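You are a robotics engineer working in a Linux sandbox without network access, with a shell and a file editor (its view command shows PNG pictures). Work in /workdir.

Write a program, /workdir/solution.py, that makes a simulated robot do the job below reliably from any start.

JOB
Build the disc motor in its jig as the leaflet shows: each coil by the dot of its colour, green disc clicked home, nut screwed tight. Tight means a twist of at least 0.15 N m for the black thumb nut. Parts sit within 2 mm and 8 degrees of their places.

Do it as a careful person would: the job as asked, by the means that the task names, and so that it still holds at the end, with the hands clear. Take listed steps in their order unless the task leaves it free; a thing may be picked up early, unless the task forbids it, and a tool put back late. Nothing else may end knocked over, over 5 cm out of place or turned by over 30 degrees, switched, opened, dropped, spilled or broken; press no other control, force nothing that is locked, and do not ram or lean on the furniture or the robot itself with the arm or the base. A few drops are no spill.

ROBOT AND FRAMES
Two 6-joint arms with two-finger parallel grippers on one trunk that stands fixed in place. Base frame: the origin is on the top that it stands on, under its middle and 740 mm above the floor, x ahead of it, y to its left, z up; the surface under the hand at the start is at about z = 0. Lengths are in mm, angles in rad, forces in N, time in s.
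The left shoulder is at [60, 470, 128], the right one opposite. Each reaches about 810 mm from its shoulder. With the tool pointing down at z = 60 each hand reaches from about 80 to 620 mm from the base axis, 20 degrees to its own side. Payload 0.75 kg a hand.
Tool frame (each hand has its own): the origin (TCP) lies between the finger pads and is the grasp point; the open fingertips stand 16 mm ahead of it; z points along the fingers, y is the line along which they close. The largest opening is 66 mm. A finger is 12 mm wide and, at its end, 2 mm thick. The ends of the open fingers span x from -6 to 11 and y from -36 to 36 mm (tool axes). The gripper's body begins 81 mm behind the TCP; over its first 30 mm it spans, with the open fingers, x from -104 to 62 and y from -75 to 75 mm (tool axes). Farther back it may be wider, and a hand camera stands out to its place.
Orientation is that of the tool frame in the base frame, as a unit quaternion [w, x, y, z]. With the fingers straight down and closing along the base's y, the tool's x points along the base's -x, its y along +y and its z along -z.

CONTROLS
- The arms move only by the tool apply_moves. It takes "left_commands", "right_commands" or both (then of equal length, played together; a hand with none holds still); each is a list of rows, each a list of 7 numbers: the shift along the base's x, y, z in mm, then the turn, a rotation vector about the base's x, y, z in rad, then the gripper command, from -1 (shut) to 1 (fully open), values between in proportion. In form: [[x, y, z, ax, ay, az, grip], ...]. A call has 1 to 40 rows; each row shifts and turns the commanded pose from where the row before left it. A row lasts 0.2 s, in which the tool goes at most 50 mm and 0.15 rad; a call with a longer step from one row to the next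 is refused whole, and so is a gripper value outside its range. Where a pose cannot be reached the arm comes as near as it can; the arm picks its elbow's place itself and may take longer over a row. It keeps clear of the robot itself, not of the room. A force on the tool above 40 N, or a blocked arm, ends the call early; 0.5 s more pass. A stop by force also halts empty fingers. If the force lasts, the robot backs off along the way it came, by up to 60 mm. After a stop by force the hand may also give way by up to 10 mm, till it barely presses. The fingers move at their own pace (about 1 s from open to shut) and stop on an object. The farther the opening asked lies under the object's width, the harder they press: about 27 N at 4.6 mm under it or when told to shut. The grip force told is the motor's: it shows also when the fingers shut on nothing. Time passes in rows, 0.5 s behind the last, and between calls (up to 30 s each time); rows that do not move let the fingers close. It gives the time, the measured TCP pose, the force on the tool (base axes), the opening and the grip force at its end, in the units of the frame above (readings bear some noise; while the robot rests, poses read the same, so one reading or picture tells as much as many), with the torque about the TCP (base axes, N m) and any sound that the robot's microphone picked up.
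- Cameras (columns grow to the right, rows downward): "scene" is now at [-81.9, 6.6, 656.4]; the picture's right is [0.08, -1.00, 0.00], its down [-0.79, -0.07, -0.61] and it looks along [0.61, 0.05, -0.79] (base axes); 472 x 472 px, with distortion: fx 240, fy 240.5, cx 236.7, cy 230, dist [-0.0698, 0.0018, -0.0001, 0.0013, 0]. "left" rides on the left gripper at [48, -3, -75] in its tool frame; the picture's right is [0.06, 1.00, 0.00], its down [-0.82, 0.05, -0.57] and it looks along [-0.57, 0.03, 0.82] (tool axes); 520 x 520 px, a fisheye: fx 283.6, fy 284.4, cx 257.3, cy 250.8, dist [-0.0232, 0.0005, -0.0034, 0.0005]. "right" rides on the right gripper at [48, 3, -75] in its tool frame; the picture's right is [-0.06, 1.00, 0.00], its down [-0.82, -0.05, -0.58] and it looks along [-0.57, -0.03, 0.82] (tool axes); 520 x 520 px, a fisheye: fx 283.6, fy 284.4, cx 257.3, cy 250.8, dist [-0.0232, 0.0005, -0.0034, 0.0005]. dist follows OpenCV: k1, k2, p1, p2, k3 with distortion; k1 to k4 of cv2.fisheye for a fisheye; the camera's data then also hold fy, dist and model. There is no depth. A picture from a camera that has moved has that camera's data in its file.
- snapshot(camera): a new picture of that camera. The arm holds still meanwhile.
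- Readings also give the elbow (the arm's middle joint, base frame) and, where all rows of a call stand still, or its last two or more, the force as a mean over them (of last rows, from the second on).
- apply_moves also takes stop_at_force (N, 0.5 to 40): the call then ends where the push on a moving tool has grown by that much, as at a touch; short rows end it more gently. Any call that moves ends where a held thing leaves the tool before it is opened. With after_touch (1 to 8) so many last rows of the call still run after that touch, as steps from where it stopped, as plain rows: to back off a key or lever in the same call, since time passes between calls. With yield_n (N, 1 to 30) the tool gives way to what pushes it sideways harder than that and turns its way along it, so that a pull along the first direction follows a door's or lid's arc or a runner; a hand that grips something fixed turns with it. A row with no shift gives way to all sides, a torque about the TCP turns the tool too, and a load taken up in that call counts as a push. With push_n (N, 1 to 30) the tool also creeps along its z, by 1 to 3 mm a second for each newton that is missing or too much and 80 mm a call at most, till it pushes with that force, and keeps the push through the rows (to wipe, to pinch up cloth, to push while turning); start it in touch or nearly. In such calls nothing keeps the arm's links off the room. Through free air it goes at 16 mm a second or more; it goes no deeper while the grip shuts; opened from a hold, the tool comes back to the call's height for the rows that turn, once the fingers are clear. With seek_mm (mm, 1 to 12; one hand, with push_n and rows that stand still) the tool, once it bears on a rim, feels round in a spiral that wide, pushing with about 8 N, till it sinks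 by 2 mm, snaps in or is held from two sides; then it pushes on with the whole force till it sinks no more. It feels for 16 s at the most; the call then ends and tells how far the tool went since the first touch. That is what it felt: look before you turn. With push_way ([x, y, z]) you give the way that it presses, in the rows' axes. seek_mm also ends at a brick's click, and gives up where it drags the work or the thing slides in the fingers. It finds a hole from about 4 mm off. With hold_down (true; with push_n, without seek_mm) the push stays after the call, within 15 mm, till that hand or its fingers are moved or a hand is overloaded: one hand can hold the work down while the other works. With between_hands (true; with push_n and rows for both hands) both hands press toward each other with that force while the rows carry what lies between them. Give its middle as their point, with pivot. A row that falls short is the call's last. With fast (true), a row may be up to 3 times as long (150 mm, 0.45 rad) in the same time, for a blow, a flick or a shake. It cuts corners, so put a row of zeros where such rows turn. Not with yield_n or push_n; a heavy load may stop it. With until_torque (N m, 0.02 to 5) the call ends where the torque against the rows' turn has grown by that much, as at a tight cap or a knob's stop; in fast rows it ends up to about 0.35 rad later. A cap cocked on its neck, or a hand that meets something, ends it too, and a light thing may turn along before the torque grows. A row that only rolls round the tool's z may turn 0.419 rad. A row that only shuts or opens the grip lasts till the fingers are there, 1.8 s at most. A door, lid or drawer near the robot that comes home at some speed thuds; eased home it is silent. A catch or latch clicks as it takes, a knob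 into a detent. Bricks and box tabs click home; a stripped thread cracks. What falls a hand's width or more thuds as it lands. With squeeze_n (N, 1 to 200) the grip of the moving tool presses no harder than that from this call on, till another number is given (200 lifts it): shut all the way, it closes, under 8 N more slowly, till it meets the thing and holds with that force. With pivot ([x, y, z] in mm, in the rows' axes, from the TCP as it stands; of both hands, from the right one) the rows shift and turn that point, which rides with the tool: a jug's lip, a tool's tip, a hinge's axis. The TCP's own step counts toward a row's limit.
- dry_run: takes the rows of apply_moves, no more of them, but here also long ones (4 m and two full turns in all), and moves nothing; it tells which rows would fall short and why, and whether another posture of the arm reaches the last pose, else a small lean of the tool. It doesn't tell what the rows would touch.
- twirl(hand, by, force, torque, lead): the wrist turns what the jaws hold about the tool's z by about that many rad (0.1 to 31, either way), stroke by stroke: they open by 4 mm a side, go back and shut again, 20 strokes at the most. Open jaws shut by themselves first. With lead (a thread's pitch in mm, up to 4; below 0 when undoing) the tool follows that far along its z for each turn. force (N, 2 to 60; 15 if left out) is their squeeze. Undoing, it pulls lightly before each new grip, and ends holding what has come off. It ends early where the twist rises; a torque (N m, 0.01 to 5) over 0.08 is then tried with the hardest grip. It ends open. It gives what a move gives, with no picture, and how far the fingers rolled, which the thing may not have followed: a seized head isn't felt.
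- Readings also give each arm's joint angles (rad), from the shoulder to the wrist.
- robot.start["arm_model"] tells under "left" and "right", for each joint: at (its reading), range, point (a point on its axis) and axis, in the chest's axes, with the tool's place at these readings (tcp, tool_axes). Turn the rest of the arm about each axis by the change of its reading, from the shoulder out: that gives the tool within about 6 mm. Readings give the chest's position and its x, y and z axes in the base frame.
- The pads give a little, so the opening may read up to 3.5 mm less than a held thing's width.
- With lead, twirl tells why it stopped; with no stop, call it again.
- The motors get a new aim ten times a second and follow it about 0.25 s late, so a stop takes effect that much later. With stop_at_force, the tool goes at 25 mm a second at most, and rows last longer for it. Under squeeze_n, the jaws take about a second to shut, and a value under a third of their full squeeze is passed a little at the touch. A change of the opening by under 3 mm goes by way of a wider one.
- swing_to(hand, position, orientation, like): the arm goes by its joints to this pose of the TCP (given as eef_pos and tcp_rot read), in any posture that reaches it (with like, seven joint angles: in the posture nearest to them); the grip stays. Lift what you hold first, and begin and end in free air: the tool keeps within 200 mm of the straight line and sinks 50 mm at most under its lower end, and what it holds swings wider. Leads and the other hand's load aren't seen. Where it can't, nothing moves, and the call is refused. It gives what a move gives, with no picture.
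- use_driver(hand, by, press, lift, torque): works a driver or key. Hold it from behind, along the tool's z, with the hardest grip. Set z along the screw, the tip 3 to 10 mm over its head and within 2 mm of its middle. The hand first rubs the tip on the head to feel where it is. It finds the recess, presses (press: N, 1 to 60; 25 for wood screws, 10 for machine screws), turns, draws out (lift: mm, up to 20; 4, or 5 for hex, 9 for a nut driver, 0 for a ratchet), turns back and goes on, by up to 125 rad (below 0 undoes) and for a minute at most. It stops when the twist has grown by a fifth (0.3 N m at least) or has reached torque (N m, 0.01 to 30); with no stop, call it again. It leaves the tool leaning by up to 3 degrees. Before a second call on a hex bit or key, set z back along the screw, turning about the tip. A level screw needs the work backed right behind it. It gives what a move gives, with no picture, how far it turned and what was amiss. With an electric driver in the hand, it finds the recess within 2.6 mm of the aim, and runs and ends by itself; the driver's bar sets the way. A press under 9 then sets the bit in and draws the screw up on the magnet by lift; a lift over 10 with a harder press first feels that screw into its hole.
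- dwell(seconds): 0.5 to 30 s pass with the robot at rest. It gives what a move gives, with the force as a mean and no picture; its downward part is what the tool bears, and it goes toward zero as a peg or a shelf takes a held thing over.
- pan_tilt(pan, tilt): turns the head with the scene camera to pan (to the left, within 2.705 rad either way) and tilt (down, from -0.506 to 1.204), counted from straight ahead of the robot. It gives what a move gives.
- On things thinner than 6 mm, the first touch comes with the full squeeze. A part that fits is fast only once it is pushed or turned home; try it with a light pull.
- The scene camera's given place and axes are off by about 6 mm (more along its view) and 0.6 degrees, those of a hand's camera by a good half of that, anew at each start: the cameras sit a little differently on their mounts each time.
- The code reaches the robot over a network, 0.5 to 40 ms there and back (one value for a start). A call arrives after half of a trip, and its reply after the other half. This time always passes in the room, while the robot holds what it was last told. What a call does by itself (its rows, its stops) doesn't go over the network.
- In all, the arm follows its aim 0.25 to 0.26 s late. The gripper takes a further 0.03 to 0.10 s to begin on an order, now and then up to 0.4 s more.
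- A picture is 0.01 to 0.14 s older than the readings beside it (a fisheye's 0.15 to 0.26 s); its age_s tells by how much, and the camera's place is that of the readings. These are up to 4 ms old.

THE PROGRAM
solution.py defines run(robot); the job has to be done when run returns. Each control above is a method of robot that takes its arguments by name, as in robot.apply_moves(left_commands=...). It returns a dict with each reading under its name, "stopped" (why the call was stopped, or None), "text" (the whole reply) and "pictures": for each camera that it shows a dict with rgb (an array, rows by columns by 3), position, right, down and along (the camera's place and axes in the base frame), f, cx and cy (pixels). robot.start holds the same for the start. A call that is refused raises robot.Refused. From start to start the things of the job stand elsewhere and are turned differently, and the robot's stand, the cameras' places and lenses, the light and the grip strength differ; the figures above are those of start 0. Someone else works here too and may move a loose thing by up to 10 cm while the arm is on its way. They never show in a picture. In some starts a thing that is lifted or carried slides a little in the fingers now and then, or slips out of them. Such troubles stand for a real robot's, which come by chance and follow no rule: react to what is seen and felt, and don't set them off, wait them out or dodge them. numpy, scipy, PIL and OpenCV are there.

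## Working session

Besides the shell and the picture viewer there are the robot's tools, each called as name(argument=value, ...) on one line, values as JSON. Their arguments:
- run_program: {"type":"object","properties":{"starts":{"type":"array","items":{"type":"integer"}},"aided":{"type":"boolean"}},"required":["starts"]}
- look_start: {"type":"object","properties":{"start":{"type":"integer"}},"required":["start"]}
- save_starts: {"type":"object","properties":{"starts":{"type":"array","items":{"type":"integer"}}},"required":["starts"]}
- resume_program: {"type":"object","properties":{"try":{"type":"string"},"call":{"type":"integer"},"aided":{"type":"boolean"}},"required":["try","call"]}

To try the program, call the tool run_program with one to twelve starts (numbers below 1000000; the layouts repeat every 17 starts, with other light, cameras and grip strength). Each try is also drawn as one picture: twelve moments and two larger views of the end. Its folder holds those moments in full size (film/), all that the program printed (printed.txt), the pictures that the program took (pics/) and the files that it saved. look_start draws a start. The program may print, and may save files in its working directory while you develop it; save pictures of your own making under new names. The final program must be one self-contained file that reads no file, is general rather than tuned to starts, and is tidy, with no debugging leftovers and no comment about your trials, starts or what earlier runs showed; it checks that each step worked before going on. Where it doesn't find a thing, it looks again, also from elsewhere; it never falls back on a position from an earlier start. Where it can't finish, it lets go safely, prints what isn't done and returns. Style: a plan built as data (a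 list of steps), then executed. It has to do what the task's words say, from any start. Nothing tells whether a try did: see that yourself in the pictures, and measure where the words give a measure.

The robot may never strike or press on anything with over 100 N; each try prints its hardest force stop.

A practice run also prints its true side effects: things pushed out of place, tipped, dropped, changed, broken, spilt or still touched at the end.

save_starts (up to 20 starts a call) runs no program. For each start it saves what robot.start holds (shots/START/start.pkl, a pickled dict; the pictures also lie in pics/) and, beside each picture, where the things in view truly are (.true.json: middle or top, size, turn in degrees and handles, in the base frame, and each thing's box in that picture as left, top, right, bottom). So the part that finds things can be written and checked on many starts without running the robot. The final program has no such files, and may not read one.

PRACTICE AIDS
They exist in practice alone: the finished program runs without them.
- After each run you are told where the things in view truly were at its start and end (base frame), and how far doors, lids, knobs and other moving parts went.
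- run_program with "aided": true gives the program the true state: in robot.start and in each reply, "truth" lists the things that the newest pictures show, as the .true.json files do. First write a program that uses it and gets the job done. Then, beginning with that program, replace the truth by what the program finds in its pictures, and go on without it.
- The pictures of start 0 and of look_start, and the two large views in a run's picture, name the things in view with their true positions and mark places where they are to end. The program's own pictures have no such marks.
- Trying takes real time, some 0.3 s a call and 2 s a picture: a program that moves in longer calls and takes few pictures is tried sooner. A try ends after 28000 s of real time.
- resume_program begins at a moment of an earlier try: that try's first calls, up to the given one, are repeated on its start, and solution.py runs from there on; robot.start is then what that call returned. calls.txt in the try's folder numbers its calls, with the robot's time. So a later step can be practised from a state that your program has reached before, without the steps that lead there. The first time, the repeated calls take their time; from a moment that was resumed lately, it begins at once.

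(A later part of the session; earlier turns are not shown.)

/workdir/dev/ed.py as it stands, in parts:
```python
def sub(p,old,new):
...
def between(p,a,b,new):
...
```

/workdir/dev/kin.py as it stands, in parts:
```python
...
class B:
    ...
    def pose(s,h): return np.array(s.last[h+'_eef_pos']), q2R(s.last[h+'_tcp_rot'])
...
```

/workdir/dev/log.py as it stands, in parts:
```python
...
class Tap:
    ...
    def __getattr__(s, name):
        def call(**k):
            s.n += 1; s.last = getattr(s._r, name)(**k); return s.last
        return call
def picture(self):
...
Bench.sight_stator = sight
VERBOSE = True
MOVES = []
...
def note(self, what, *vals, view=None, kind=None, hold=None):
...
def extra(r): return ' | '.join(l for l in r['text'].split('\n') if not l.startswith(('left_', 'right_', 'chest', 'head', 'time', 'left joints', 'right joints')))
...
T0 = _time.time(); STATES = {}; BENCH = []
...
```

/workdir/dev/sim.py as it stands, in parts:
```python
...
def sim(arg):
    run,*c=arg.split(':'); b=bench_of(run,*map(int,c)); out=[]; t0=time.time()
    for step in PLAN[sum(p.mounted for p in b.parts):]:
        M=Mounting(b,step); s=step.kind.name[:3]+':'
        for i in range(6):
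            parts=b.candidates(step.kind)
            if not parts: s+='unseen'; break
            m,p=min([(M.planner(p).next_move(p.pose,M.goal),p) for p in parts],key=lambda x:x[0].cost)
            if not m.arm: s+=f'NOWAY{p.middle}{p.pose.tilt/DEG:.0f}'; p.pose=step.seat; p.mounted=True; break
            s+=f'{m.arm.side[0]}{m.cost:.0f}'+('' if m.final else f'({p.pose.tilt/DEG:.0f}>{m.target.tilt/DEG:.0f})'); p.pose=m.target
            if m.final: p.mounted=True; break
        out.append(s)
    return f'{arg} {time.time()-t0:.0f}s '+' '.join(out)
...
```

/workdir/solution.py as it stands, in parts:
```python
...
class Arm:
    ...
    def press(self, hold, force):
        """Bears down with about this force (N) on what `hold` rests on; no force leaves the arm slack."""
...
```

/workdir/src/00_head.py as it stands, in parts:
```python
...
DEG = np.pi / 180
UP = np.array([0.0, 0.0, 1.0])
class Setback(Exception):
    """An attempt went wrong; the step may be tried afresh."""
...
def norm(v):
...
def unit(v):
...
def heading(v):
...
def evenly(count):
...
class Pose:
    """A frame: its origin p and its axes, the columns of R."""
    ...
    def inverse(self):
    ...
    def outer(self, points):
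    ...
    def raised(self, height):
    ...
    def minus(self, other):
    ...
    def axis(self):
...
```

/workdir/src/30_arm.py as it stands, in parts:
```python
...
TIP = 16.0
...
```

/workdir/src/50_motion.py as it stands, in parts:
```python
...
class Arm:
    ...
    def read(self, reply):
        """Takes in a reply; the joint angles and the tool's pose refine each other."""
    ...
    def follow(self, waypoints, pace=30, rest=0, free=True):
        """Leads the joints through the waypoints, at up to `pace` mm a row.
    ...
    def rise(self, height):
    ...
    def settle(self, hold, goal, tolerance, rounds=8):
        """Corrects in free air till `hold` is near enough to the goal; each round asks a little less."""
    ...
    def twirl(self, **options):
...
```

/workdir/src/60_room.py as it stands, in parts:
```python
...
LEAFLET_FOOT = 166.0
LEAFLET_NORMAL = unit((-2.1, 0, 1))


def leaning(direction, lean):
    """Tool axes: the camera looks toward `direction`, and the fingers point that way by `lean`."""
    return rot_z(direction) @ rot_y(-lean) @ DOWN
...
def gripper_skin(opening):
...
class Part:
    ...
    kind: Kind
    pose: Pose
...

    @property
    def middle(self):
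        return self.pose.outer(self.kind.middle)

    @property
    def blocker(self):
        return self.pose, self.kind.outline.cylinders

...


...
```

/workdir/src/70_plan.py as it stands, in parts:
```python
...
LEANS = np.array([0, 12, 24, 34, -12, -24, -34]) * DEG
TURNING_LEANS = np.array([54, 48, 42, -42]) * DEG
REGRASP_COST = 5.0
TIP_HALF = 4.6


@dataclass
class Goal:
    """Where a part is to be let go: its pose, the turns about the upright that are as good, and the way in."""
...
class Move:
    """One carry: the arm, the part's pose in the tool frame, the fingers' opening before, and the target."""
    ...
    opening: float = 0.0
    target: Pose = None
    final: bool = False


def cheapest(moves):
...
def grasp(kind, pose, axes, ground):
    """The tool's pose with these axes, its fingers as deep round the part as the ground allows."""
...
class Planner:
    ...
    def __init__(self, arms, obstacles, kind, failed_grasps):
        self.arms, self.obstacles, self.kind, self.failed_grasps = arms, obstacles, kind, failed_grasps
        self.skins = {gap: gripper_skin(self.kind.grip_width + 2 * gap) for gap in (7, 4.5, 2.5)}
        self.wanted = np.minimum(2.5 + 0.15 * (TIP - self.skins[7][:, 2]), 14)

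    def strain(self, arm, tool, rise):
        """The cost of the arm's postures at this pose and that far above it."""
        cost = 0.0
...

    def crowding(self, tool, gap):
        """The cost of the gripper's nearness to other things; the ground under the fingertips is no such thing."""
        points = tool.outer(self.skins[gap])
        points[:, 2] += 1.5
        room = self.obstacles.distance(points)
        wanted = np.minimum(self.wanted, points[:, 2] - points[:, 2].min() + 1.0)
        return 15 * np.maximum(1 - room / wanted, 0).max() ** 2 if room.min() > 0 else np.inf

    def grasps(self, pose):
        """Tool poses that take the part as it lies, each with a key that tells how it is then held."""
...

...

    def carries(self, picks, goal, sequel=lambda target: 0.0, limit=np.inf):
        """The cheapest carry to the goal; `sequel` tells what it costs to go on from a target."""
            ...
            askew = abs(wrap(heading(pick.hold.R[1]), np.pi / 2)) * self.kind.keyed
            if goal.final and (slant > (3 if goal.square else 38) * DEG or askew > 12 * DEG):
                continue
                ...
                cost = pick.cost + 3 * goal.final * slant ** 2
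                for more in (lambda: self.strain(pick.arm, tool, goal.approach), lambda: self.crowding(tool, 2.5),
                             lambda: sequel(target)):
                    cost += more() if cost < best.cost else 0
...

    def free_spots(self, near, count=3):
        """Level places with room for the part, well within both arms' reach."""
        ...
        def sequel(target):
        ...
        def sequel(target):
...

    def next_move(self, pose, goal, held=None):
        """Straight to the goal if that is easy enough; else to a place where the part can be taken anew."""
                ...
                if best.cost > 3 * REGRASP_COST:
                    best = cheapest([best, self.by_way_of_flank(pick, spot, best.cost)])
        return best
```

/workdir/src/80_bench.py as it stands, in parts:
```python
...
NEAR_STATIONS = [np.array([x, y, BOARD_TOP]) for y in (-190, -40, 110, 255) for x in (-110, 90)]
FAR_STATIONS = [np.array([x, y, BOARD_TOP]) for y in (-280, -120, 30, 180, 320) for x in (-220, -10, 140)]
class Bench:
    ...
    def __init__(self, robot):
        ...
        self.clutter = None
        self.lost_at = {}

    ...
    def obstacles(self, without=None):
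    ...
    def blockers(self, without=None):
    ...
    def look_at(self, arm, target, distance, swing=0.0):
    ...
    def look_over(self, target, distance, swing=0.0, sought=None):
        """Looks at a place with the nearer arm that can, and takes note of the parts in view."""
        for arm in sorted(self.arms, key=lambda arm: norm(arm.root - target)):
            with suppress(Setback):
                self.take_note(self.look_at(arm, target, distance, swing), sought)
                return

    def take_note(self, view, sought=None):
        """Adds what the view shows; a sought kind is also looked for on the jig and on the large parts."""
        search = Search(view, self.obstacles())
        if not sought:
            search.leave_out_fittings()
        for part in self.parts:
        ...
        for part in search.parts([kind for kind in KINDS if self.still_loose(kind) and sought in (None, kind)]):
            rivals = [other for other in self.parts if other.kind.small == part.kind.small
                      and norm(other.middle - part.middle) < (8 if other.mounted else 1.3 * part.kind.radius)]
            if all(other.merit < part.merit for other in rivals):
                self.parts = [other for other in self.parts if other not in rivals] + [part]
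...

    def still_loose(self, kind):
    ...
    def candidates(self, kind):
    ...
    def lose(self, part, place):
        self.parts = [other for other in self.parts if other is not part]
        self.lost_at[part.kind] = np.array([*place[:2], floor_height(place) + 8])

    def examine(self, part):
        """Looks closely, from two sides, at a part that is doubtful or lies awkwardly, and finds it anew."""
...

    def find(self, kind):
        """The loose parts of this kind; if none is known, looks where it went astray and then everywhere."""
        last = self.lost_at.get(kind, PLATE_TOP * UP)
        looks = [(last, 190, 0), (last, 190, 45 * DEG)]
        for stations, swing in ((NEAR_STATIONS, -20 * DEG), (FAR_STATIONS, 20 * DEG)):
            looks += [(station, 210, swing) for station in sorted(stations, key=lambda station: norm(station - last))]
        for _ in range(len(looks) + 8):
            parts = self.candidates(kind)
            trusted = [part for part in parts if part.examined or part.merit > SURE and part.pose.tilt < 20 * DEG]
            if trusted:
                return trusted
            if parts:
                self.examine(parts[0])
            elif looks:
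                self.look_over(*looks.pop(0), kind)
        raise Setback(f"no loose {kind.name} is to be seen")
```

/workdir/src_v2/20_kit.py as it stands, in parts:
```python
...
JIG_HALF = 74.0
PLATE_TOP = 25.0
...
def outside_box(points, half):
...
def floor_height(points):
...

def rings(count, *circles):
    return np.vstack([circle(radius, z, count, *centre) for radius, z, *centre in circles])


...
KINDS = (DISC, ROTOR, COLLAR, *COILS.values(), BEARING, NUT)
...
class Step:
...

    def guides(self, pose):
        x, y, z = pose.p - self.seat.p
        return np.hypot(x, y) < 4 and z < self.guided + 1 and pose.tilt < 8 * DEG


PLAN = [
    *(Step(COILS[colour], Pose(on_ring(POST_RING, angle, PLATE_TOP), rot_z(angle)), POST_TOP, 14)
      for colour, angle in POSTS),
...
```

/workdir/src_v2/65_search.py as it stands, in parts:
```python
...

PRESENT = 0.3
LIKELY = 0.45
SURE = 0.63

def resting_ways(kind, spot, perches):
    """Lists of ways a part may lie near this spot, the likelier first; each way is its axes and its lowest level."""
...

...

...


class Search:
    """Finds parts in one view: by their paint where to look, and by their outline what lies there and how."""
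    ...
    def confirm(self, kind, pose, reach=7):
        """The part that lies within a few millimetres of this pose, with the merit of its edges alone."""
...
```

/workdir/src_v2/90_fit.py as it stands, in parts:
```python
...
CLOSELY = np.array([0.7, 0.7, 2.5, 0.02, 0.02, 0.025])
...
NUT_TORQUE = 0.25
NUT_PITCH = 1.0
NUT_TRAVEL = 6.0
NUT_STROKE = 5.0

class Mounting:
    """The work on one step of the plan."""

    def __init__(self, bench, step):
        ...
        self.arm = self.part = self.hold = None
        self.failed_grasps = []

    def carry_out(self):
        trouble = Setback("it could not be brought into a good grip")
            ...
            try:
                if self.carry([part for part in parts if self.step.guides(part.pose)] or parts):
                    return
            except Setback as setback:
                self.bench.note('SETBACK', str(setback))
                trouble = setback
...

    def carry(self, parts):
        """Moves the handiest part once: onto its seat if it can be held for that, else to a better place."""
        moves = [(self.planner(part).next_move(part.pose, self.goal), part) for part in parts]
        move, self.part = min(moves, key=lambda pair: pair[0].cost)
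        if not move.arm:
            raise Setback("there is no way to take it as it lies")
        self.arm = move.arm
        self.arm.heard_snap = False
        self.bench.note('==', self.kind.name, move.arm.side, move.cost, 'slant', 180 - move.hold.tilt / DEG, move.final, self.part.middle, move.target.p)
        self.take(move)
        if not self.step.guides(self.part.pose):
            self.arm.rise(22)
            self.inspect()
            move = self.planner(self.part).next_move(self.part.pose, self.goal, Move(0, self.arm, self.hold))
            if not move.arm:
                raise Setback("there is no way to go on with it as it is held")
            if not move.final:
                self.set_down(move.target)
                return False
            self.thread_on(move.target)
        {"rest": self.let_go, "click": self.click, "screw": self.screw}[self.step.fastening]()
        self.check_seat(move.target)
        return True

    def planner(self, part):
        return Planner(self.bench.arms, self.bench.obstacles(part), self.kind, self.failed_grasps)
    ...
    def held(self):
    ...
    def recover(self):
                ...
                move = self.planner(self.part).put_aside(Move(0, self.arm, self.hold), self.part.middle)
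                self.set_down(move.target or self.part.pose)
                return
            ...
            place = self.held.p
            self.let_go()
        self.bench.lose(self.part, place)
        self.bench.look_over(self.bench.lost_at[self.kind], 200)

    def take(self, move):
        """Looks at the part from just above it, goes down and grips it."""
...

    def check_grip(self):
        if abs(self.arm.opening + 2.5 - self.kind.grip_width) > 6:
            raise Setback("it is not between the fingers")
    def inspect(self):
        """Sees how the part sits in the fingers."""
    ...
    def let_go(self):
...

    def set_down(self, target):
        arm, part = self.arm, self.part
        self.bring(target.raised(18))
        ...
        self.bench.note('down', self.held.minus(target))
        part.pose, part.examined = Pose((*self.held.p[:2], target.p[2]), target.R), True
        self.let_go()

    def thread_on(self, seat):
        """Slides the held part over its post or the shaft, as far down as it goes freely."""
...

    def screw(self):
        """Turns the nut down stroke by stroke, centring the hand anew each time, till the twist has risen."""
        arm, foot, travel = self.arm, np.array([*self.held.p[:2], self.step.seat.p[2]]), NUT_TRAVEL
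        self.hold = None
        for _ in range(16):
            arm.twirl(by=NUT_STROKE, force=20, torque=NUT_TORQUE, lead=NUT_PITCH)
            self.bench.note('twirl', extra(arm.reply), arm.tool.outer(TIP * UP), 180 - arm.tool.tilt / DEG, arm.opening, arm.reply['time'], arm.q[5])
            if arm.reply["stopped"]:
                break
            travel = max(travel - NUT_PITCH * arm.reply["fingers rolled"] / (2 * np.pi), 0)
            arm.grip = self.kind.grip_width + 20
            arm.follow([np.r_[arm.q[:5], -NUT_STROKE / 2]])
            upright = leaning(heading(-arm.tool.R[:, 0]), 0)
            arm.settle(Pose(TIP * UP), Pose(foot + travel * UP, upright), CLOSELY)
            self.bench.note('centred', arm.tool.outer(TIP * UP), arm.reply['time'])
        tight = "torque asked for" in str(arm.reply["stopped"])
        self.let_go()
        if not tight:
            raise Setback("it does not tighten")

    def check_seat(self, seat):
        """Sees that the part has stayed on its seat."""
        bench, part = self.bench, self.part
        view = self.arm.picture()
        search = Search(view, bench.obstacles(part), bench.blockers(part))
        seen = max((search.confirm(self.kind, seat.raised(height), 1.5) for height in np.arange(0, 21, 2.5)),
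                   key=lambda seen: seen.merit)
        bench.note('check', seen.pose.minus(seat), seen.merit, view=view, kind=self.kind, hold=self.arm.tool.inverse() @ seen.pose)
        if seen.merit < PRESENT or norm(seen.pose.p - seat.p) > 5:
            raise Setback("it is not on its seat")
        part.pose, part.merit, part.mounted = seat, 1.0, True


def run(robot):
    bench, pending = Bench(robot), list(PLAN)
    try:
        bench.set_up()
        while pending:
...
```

```bash
cd /workdir && cat > /tmp/e2.py <<'E'
exec(open('/workdir/dev/ed.py').read())
# kit
sub('src/20_kit.py','''

def rings(''','''
    def width_in(self, hold):
        """Its width between the fingers, which hold it by its flanks or by its faces."""
        return self.grip_width if abs(hold.axis[1]) < 0.7 else np.ptp(self.grip_levels)


def rings(''')
between('src/20_kit.py','    def guides(','\n\nPLAN','''    def guides(self, pose):
        """Whether a part in this pose is on its way in; one that may be fast already gets the benefit of the doubt."""
        x, y, z = pose.outer(self.kind.middle) - self.seat.outer(self.kind.middle)
        if self.fastening == "rest":
            return np.hypot(x, y) < 4 and z < self.guided + 1 and pose.tilt < 8 * DEG
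        return np.hypot(x, y) < 7 and z < self.guided + 3
''')
# planner
P='src/70_plan.py'
sub(P,'''    target: Pose = None
    final: bool = False
''','''    target: Pose = None
    final: bool = False
    makeshift: bool = False
''')
sub(P,'TIP_HALF = 4.6\n','TIP_HALF = 4.6\nFINGER_GAPS = (7, 4.5, 2.5)\nWANTED_ROOM = np.minimum(2.5 + 0.15 * (TIP - gripper_skin(0)[:, 2]), 14)\n')
between(P,'        self.skins =','\n    def strain','')
sub(P,'def crowding(self, tool, gap):','def crowding(self, tool, opening):')
sub(P,'tool.outer(self.skins[gap])','tool.outer(gripper_skin(opening))')
sub(P,'np.minimum(self.wanted,','np.minimum(WANTED_ROOM,')
between(P,'    def grasps(','    def carries(','''    def grasps(self, pose, anyhow):
        """Tool poses that take the part as it lies, each with a key that tells how it is then held."""
        kind = self.kind
        directions = evenly(4 if kind.keyed and not anyhow else 24)
        if pose.tilt < 25 * DEG:
            ground = pose @ Pose(kind.grip_levels[0] * UP)
            for direction in directions:
                for lean in np.r_[LEANS, TURNING_LEANS[1:3]]:
                    yield (direction * kind.keyed, lean), grasp(kind, pose, pose.R @ leaning(direction, lean), ground)
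            return
        ground = Pose(pose.outer(kind.skin)[:, 2].min() * UP)
        if pose.tilt > 155 * DEG:
            directions += heading(pose.R[:, 0])
        else:
            directions = heading(pose.axis) + evenly(4 if anyhow and abs(pose.axis[2]) < 0.3 else 2)
        for direction in directions:
            for lean in np.r_[LEANS, TURNING_LEANS]:
                key = direction * (kind.keyed or pose.tilt <= 155 * DEG), lean
                yield key, grasp(kind, pose, leaning(direction, lean), ground)

    def picks(self, pose, anyhow=False):
        """For each way of holding the part, the cheapest way to take it so; `anyhow` allows any grip that holds."""
        best = {}
        for key, tool in self.grasps(pose, anyhow):
            hold = tool.inverse() @ pose
            width = self.kind.width_in(hold)
            crowding, opening = min((self.crowding(tool, width + 2 * gap) + 0.1 * (7 - gap) ** 2, width + 2 * gap)
                                    for gap in FINGER_GAPS)
            likeness = sum(np.exp(-norm(tool.minus(other) / np.repeat([25, 0.6], 3)) ** 2)
                           for other in self.failed_grasps)
            for arm in self.arms if crowding < np.inf else ():
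                cost = crowding + 6 * likeness + 0.6 * self.strain(arm, tool, 35) + 2 * key[1] ** 2
                if cost < best.get((arm, key), Move(np.inf)).cost:
                    best[arm, key] = Move(cost, arm, hold, opening)
        return sorted(best.values(), key=lambda move: move.cost)

''')
sub(P,'(3 if goal.square else 38)','(3 if goal.square else 44)')
sub(P,'''                for more in (lambda: self.strain(pick.arm, tool, goal.approach), lambda: self.crowding(tool, 2.5),
                             lambda: sequel(target)):''','''                for more in (lambda: self.strain(pick.arm, tool, goal.approach),
                             lambda: self.crowding(tool, self.kind.width_in(pick.hold) + 5), lambda: sequel(target)):''')
sub(P,'''    def next_move(''','''    def into_the_open(self, pose):
        """A carry that only brings the part, as it lies, to where it has room and falls as it may."""
        picks, lift = self.picks(pose, anyhow=True), pose.p[2] - pose.outer(self.kind.skin)[:, 2].min()
        move = cheapest(self.carries(picks, Goal(Pose(spot + lift * UP, pose.R), evenly(12), 25))
                        for spot in self.free_spots(pose.p))
        move.makeshift = True
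        return move

    def next_move(''')
sub(P,'''spot, best.cost)])
        return best''','''spot, best.cost)])
        return best if best.arm or held else self.into_the_open(pose)''')
# bench
B='src/80_bench.py'
sub(B,'self.lost_at = {}','self.lost_at = {kind: [PLATE_TOP * UP] for kind in KINDS}')
sub(B,'self.lost_at[part.kind] = np.array([*place[:2], floor_height(place) + 8])','self.lost_at[part.kind].append(np.array([*place[:2], floor_height(place) + 8]))')
sub(B,'''        """Adds what the view shows; a sought kind is also looked for on the jig and on the large parts."""''','''        """Adds what the view shows; a sought kind is also looked for on the jig and on the large parts.

        A find counts for less at a place that has misled before.
        """''')
sub(B,'''            rivals = [''','''            misled = sum(norm((place - part.middle)[:2]) < 12 for place in self.lost_at[part.kind][1:])
            part.merit -= 0.02 * max(misled - 1, 0) * (part.merit < SURE)
            rivals = [''')
sub(B,'if all(other.merit < part.merit for other in rivals):','if part.merit > LIKELY and all(other.merit < part.merit for other in rivals):')
between(B,'    def find(',None,'''    def find(self, kind):
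        """The loose parts of this kind; while one is missing, looks where it went astray and then everywhere."""
        last = self.lost_at[kind][-1]
        looks = [(last, 190, 0), (last, 190, 45 * DEG)]
        for stations, swing in ((NEAR_STATIONS, -20 * DEG), (FAR_STATIONS, 20 * DEG)):
            looks += [(station, 210, swing) for station in sorted(stations, key=lambda station: norm(station - last))]
        for _ in range(len(looks) + 8):
            parts = self.candidates(kind)
            if doubtful := [part for part in parts if not part.trusted]:
                self.examine(doubtful[0])
            elif len(parts) < self.still_loose(kind) and looks:
                self.look_over(*looks.pop(0), kind)
        if not self.candidates(kind):
            raise Setback(f"no loose {kind.name} is to be seen")
        return self.candidates(kind)
''')
sub('src/60_room.py','''    @property
    def blocker''','''    @property
    def trusted(self):
        return self.examined or self.merit > SURE and self.pose.tilt < 20 * DEG

    @property
    def blocker''')
between('src/65_search.py','PRESENT =','def resting_ways','')
sub('src/60_room.py','LEAFLET_NORMAL = unit((-2.1, 0, 1))\n','LEAFLET_NORMAL = unit((-2.1, 0, 1))\nPRESENT = 0.3\nLIKELY = 0.45\nSURE = 0.63\n')
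# mounting
F='src/90_fit.py'
sub(F,'''class Mounting:''','''def has_slid(hold, before):
    change = hold.minus(before)
    return norm(change[:3]) > 4 or norm(change[3:]) > 5 * DEG


class Mounting:''')
sub(F,'''        self.failed_grasps = []
''','''        self.failed_grasps = []
        self.thread_left = NUT_TRAVEL
''')
sub(F,'[part for part in parts if self.step.guides(part.pose)] or parts','[part for part in parts if outside_box(part.middle, JIG_HALF) < 0] or parts')
between(F,'    def carry(','    def planner(','''    def carry(self, parts):
        """Moves the handiest part once: onto its seat if it can be held for that, else to a better place."""
        step = self.step
        for part in parts:
            if step.guides(part.pose) and step.fastening != "rest":
                part.pose = step.seat.raised(max((part.middle - step.seat.outer(self.kind.middle))[2], 0))
        moves = [(self.planner(part).next_move(part.pose, self.goal), part) for part in parts]
        move, self.part = min(moves, key=lambda pair: pair[0].cost)
        if not move.arm:
            raise Setback("there is no way to take it as it lies")
        self.arm, on_its_way = move.arm, step.guides(self.part.pose)
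        self.arm.heard_snap = False
        self.bench.note('==', self.kind.name, move.arm.side, move.cost, 'slant', 180 - move.hold.tilt / DEG, move.final, self.part.middle, move.target.p)
        self.take(move)
        if not on_its_way:
            move = self.lift(move)
            if not move.final:
                self.set_down(move.target, sure=not move.makeshift)
                return False
            self.thread_on(move.target)
        {"rest": self.release, "click": self.click, "screw": self.screw}[step.fastening]()
        self.part.pose, self.part.merit, self.part.mounted = step.seat, 1.0, True
        return True

''')
sub(F,'''            with suppress(Setback):
                self.arm.rise(20)
''','''            with suppress(Setback):
                self.check_grip()
                self.arm.rise(20)
''')
sub(F,'self.set_down(move.target or self.part.pose)','self.set_down(move.target or self.part.pose, sure=False)')
sub(F,'''            self.let_go()
        self.bench.lose(self.part, place)
        self.bench.look_over(self.bench.lost_at[self.kind], 200)''','''            with suppress(Setback):
                self.let_go()
        self.bench.lose(self.part, place)
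        self.bench.look_over(self.bench.lost_at[self.kind][-1], 200)''')
sub(F,'''    def check_grip(self):
        if abs(self.arm.opening + 2.5 - self.kind.grip_width) > 6:''','''    def lift(self, move):
        """Lifts the part; the carry goes on as planned unless it sits otherwise in the fingers."""
        self.arm.rise(22)
        self.inspect()
        if has_slid(self.hold, move.hold) and not move.makeshift:
            move = self.planner(self.part).next_move(self.part.pose, self.goal, Move(0, self.arm, self.hold))
        if not move.arm:
            raise Setback("there is no way to go on with it as it is held")
        return move

    def check_grip(self):
        if abs(self.arm.opening + 2.5 - self.kind.width_in(self.hold)) > 6:''')
sub(F,'''    def set_down(self, target):
''','''    def set_down(self, target, sure):
        """Puts the part down; unless it is sure to stand as it was put, it will be examined anew."""
''')
sub(F,'''        part.pose, part.examined = Pose((*self.held.p[:2], target.p[2]), target.R), True
''','''        part.pose = Pose((*self.held.p[:2], target.p[2]), target.R)
        part.merit, part.examined = 0.7 if sure else LIKELY, False
''')
between(F,'    def screw(','\n\ndef run(','''    def screw(self):
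        """Turns the nut down stroke by stroke, centring the hand anew each time, till the twist has risen."""
        arm, foot, stops = self.arm, np.array([*self.held.p[:2], self.step.seat.p[2]]), 0
        self.part.pose, self.hold = self.held, None
        for _ in range(16):
            arm.twirl(by=NUT_STROKE, force=20, torque=NUT_TORQUE, lead=NUT_PITCH)
            self.bench.note('twirl', extra(arm.reply), arm.tool.outer(TIP * UP), 180 - arm.tool.tilt / DEG, arm.opening, arm.reply['time'], arm.q[5])
            self.thread_left = max(self.thread_left - NUT_PITCH * arm.reply["fingers rolled"] / (2 * np.pi), 0)
            stops += bool(arm.reply["stopped"])
            tight = "torque asked for" in str(arm.reply["stopped"]) and self.thread_left < 1.5
            if tight or stops == 4:
                break
            arm.grip = self.kind.grip_width + 20
            arm.follow([np.r_[arm.q[:5], -NUT_STROKE / 2]])
            upright = leaning(heading(-arm.tool.R[:, 0]), 0)
            arm.settle(Pose(TIP * UP), Pose(foot + self.thread_left * UP, upright), CLOSELY)
            self.bench.note('centred', arm.tool.outer(TIP * UP), arm.reply['time'])
        self.let_go()
        if not tight:
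            raise Setback("it does not tighten")

    def release(self):
        """Lets go, and sees that the part stays on its seat; in doubt, looks from other sides as well."""
        def shows_it_seated(view):
            search = Search(view, bench.obstacles(part), bench.blockers(part))
            seen = max((search.confirm(self.kind, seat.raised(height), 1.5) for height in np.arange(0, 21, 2.5)),
                       key=lambda seen: seen.merit - 0.005 * seen.pose.p[2])
            bench.note('check', seen.pose.minus(seat), seen.merit, view=view, kind=self.kind, hold=self.arm.tool.inverse() @ seen.pose)
            return seen.merit > PRESENT and norm(seen.pose.p - seat.p) < 5

        bench, part, seat = self.bench, self.part, self.step.seat
        part.pose = seat
        self.let_go()
        further_views = (bench.look_at(self.arm, part.middle, 150, swing * DEG) for swing in (-50, 50))
        if not (shows_it_seated(self.arm.picture()) or any(map(shows_it_seated, further_views))):
            raise Setback("it is not on its seat")
''')
sub('dev/log.py','''            s.n += 1;''','''            if _time.time() - T0 > CAP: raise TimeoutError('dev cap')
            s.n += 1;''')
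sub('dev/log.py','VERBOSE = True','VERBOSE = True; CAP = 2700')
E
python /tmp/e2.py; head -8 src/65_search.py; OMP_NUM_THREADS=1 python dev/sim.py 026_start0:400 026_start8:400 026_start2:400 026_start4:400; grep -h twirl runs/026_start{1,6,12}/notes.txt | cut -c1-200 | tail -12
```

```text
# ---------------------------------------------------------------- searching a picture for parts

def resting_ways(kind, spot, perches):
    """Lists of ways a part may lie near this spot, the likelier first; each way is its axes and its lowest level."""
    around = spot + circle(kind.radius + 8, 0, 16)[:, :3]
    floor = floor_height(around)
    levels = {*floor, *perches}
    rolls = [rot_z(roll) for roll in evenly(12 if kind.keyed else 1) / 2]
026_start0:400 36s red:r0 yel:l4 blu:l1 red:unseen yel:l0 blu:l1 gre:r1 bea:l0 rot:r1 col:l1(46>46)l0(46>46)r0(46>46)r0(46>46)r0(46>46)r0(46>46) nut:l2
026_start8:400 11s gre:l4 bea:NOWAY[-125.   32.   14.]56 rot:l4 col:l0 nut:l13(180>90)l7(90>0)l0
026_start2:400 10s yel:l1(0>0)r0 blu:l5 gre:r0 bea:r0 rot:r0 col:r3 nut:l5(0>0)r0
026_start4:400 20s yel:l0(180>180)l14(180>90)r7(90>0)r0 blu:l6 gre:r0 bea:r0 rot:r0 col:r1 nut:l13(180>90)l7(90>0)r0
  491 twirl fingers rolled: 4.992 | strokes: 2 [-1.1 -1.7 92. ] 1.78 41.4 860.1 2.5
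  495 twirl fingers rolled: 4.992 | strokes: 2 [-0.1  0.7 91.5] 1.24 42.1 882.7 2.51
  501 twirl fingers rolled: 4.102 | strokes: 3 | stopped: the twist at the wrist rose to the torque asked for [-1.7  0.3 96.6] 0.34 65.9 930.5 0.66
  351 twirl fingers rolled: 4.992 | strokes: 4 [ 0.1  1.8 98.4] 1.51 41.4 579.3 2.55
  358 twirl fingers rolled: 4.992 | strokes: 2 [ 0.3 -0.4 96.4] 0.69 42.0 603.8 2.5
  365 twirl fingers rolled: 4.992 | strokes: 2 [-0.6 -1.7 96.1] 1.37 41.4 628.9 2.5
  374 twirl fingers rolled: 4.992 | strokes: 2 [-0.5 -1.6 95.5] 1.7 42.0 654.5 2.52
  381 twirl fingers rolled: 4.992 | strokes: 2 [-0.1  1.1 96.4] 1.53 41.4 679.5 2.5
  385 twirl fingers rolled: 4.992 | strokes: 2 [-1.1 -1.1 90.8] 0.85 42.0 701.7 2.5
  392 twirl fingers rolled: 4.992 | strokes: 2 [-0.6 -1.8 90.9] 1.14 41.4 726.6 2.5
  397 twirl fingers rolled: 4.992 | strokes: 2 [ 4.3  4.7 99.4] 0.11 42.6 750.7 2.51
  402 twirl fingers rolled: 0.017 | strokes: 2 | stopped: the twist at the wrist rose to the torque asked for [-2.8  2.  88.9] 1.01 41.4 777.1 -1.79
```

```bash
cd /workdir && cat > /tmp/e3.py <<'E'
exec(open('/workdir/dev/ed.py').read())
F='src/90_fit.py'
sub(F,'0.7 if sure','1.0 if sure')
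between(F,'    def carry(','    def planner(','''    def carry(self, parts):
        """Moves the handiest part once: onto its seat if it can be held for that, else to a better place."""
        move, self.part = min(((self.move_for(part), part) for part in parts), key=lambda pair: pair[0].cost)
        if self.step.fastening == "rest" and self.step.seats(self.part.pose):
            return True
        if not move.arm:
            raise Setback("there is no way to take it as it lies")
        self.arm, guided = move.arm, self.step.guides(self.part.pose)
        self.arm.heard_snap = False
        self.bench.note('==', self.kind.name, move.arm.side, move.cost, 'slant', 180 - move.hold.tilt / DEG, move.final, self.part.middle, move.target.p)
        self.take(move)
        if guided:
            self.arm.press(self.hold, 10)
        else:
            move = self.lift(move)
            if not move.final:
                self.set_down(move.target, sure=not move.makeshift)
                return False
            self.thread_on(move.target)
        {"rest": self.release, "click": self.click, "screw": self.screw}[self.step.fastening]()
        return True

    def move_for(self, part):
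        step, planner = self.step, self.planner(part)
        if not step.guides(part.pose):
            return planner.next_move(part.pose, self.goal)
        if step.fastening != "rest":
            part.pose = step.seat.raised(max(step.offset(part.pose)[2], 0))
        return planner.carries(planner.picks(part.pose), self.goal)

''')
sub(F,'''or parts):
                    return
''','''or parts):
                    self.part.pose, self.part.merit, self.part.mounted = self.step.seat, 1.0, True
                    return
''')
sub(F,'norm(seen.pose.p - seat.p) < 5','self.step.seats(seen.pose)')
between('src/20_kit.py','    def guides(','\n\nPLAN','''    def offset(self, pose):
        return pose.outer(self.kind.middle) - self.seat.outer(self.kind.middle)

    def seats(self, pose):
        return norm(self.offset(pose)) < 4.5 and pose.tilt < 8 * DEG

    def guides(self, pose):
        """Whether a part in this pose is on its way in; one that may be fast already gets the benefit of the doubt."""
        x, y, z = self.offset(pose)
        if self.fastening == "rest":
            return np.hypot(x, y) < 4 and z < self.guided + 1 and pose.tilt < 8 * DEG
        return np.hypot(x, y) < 7 and z < self.guided + 3
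''')
sub('dev/sim.py','M.planner(p).next_move(p.pose,M.goal)','M.move_for(p)')
sub('dev/sim.py','p.pose=m.target\n','p.pose=m.target\n            if m.makeshift and 20<m.target.tilt/DEG<65: p.pose=Pose((*m.target.p[:2],floor_height(m.target.p)))\n')
E
python /tmp/e3.py; python dev/build.py log.py; python -m pyflakes solution.py 2>/dev/null | head; OMP_NUM_THREADS=1 python dev/sim.py 026_start0:400
```

```text
1895 lines
026_start0:400 9s red:r0 yel:l4 blu:l1 red:unseen yel:l0 blu:l1 gre:r1 bea:l0 rot:r1 col:l1(46>46)l0 nut:l2
```

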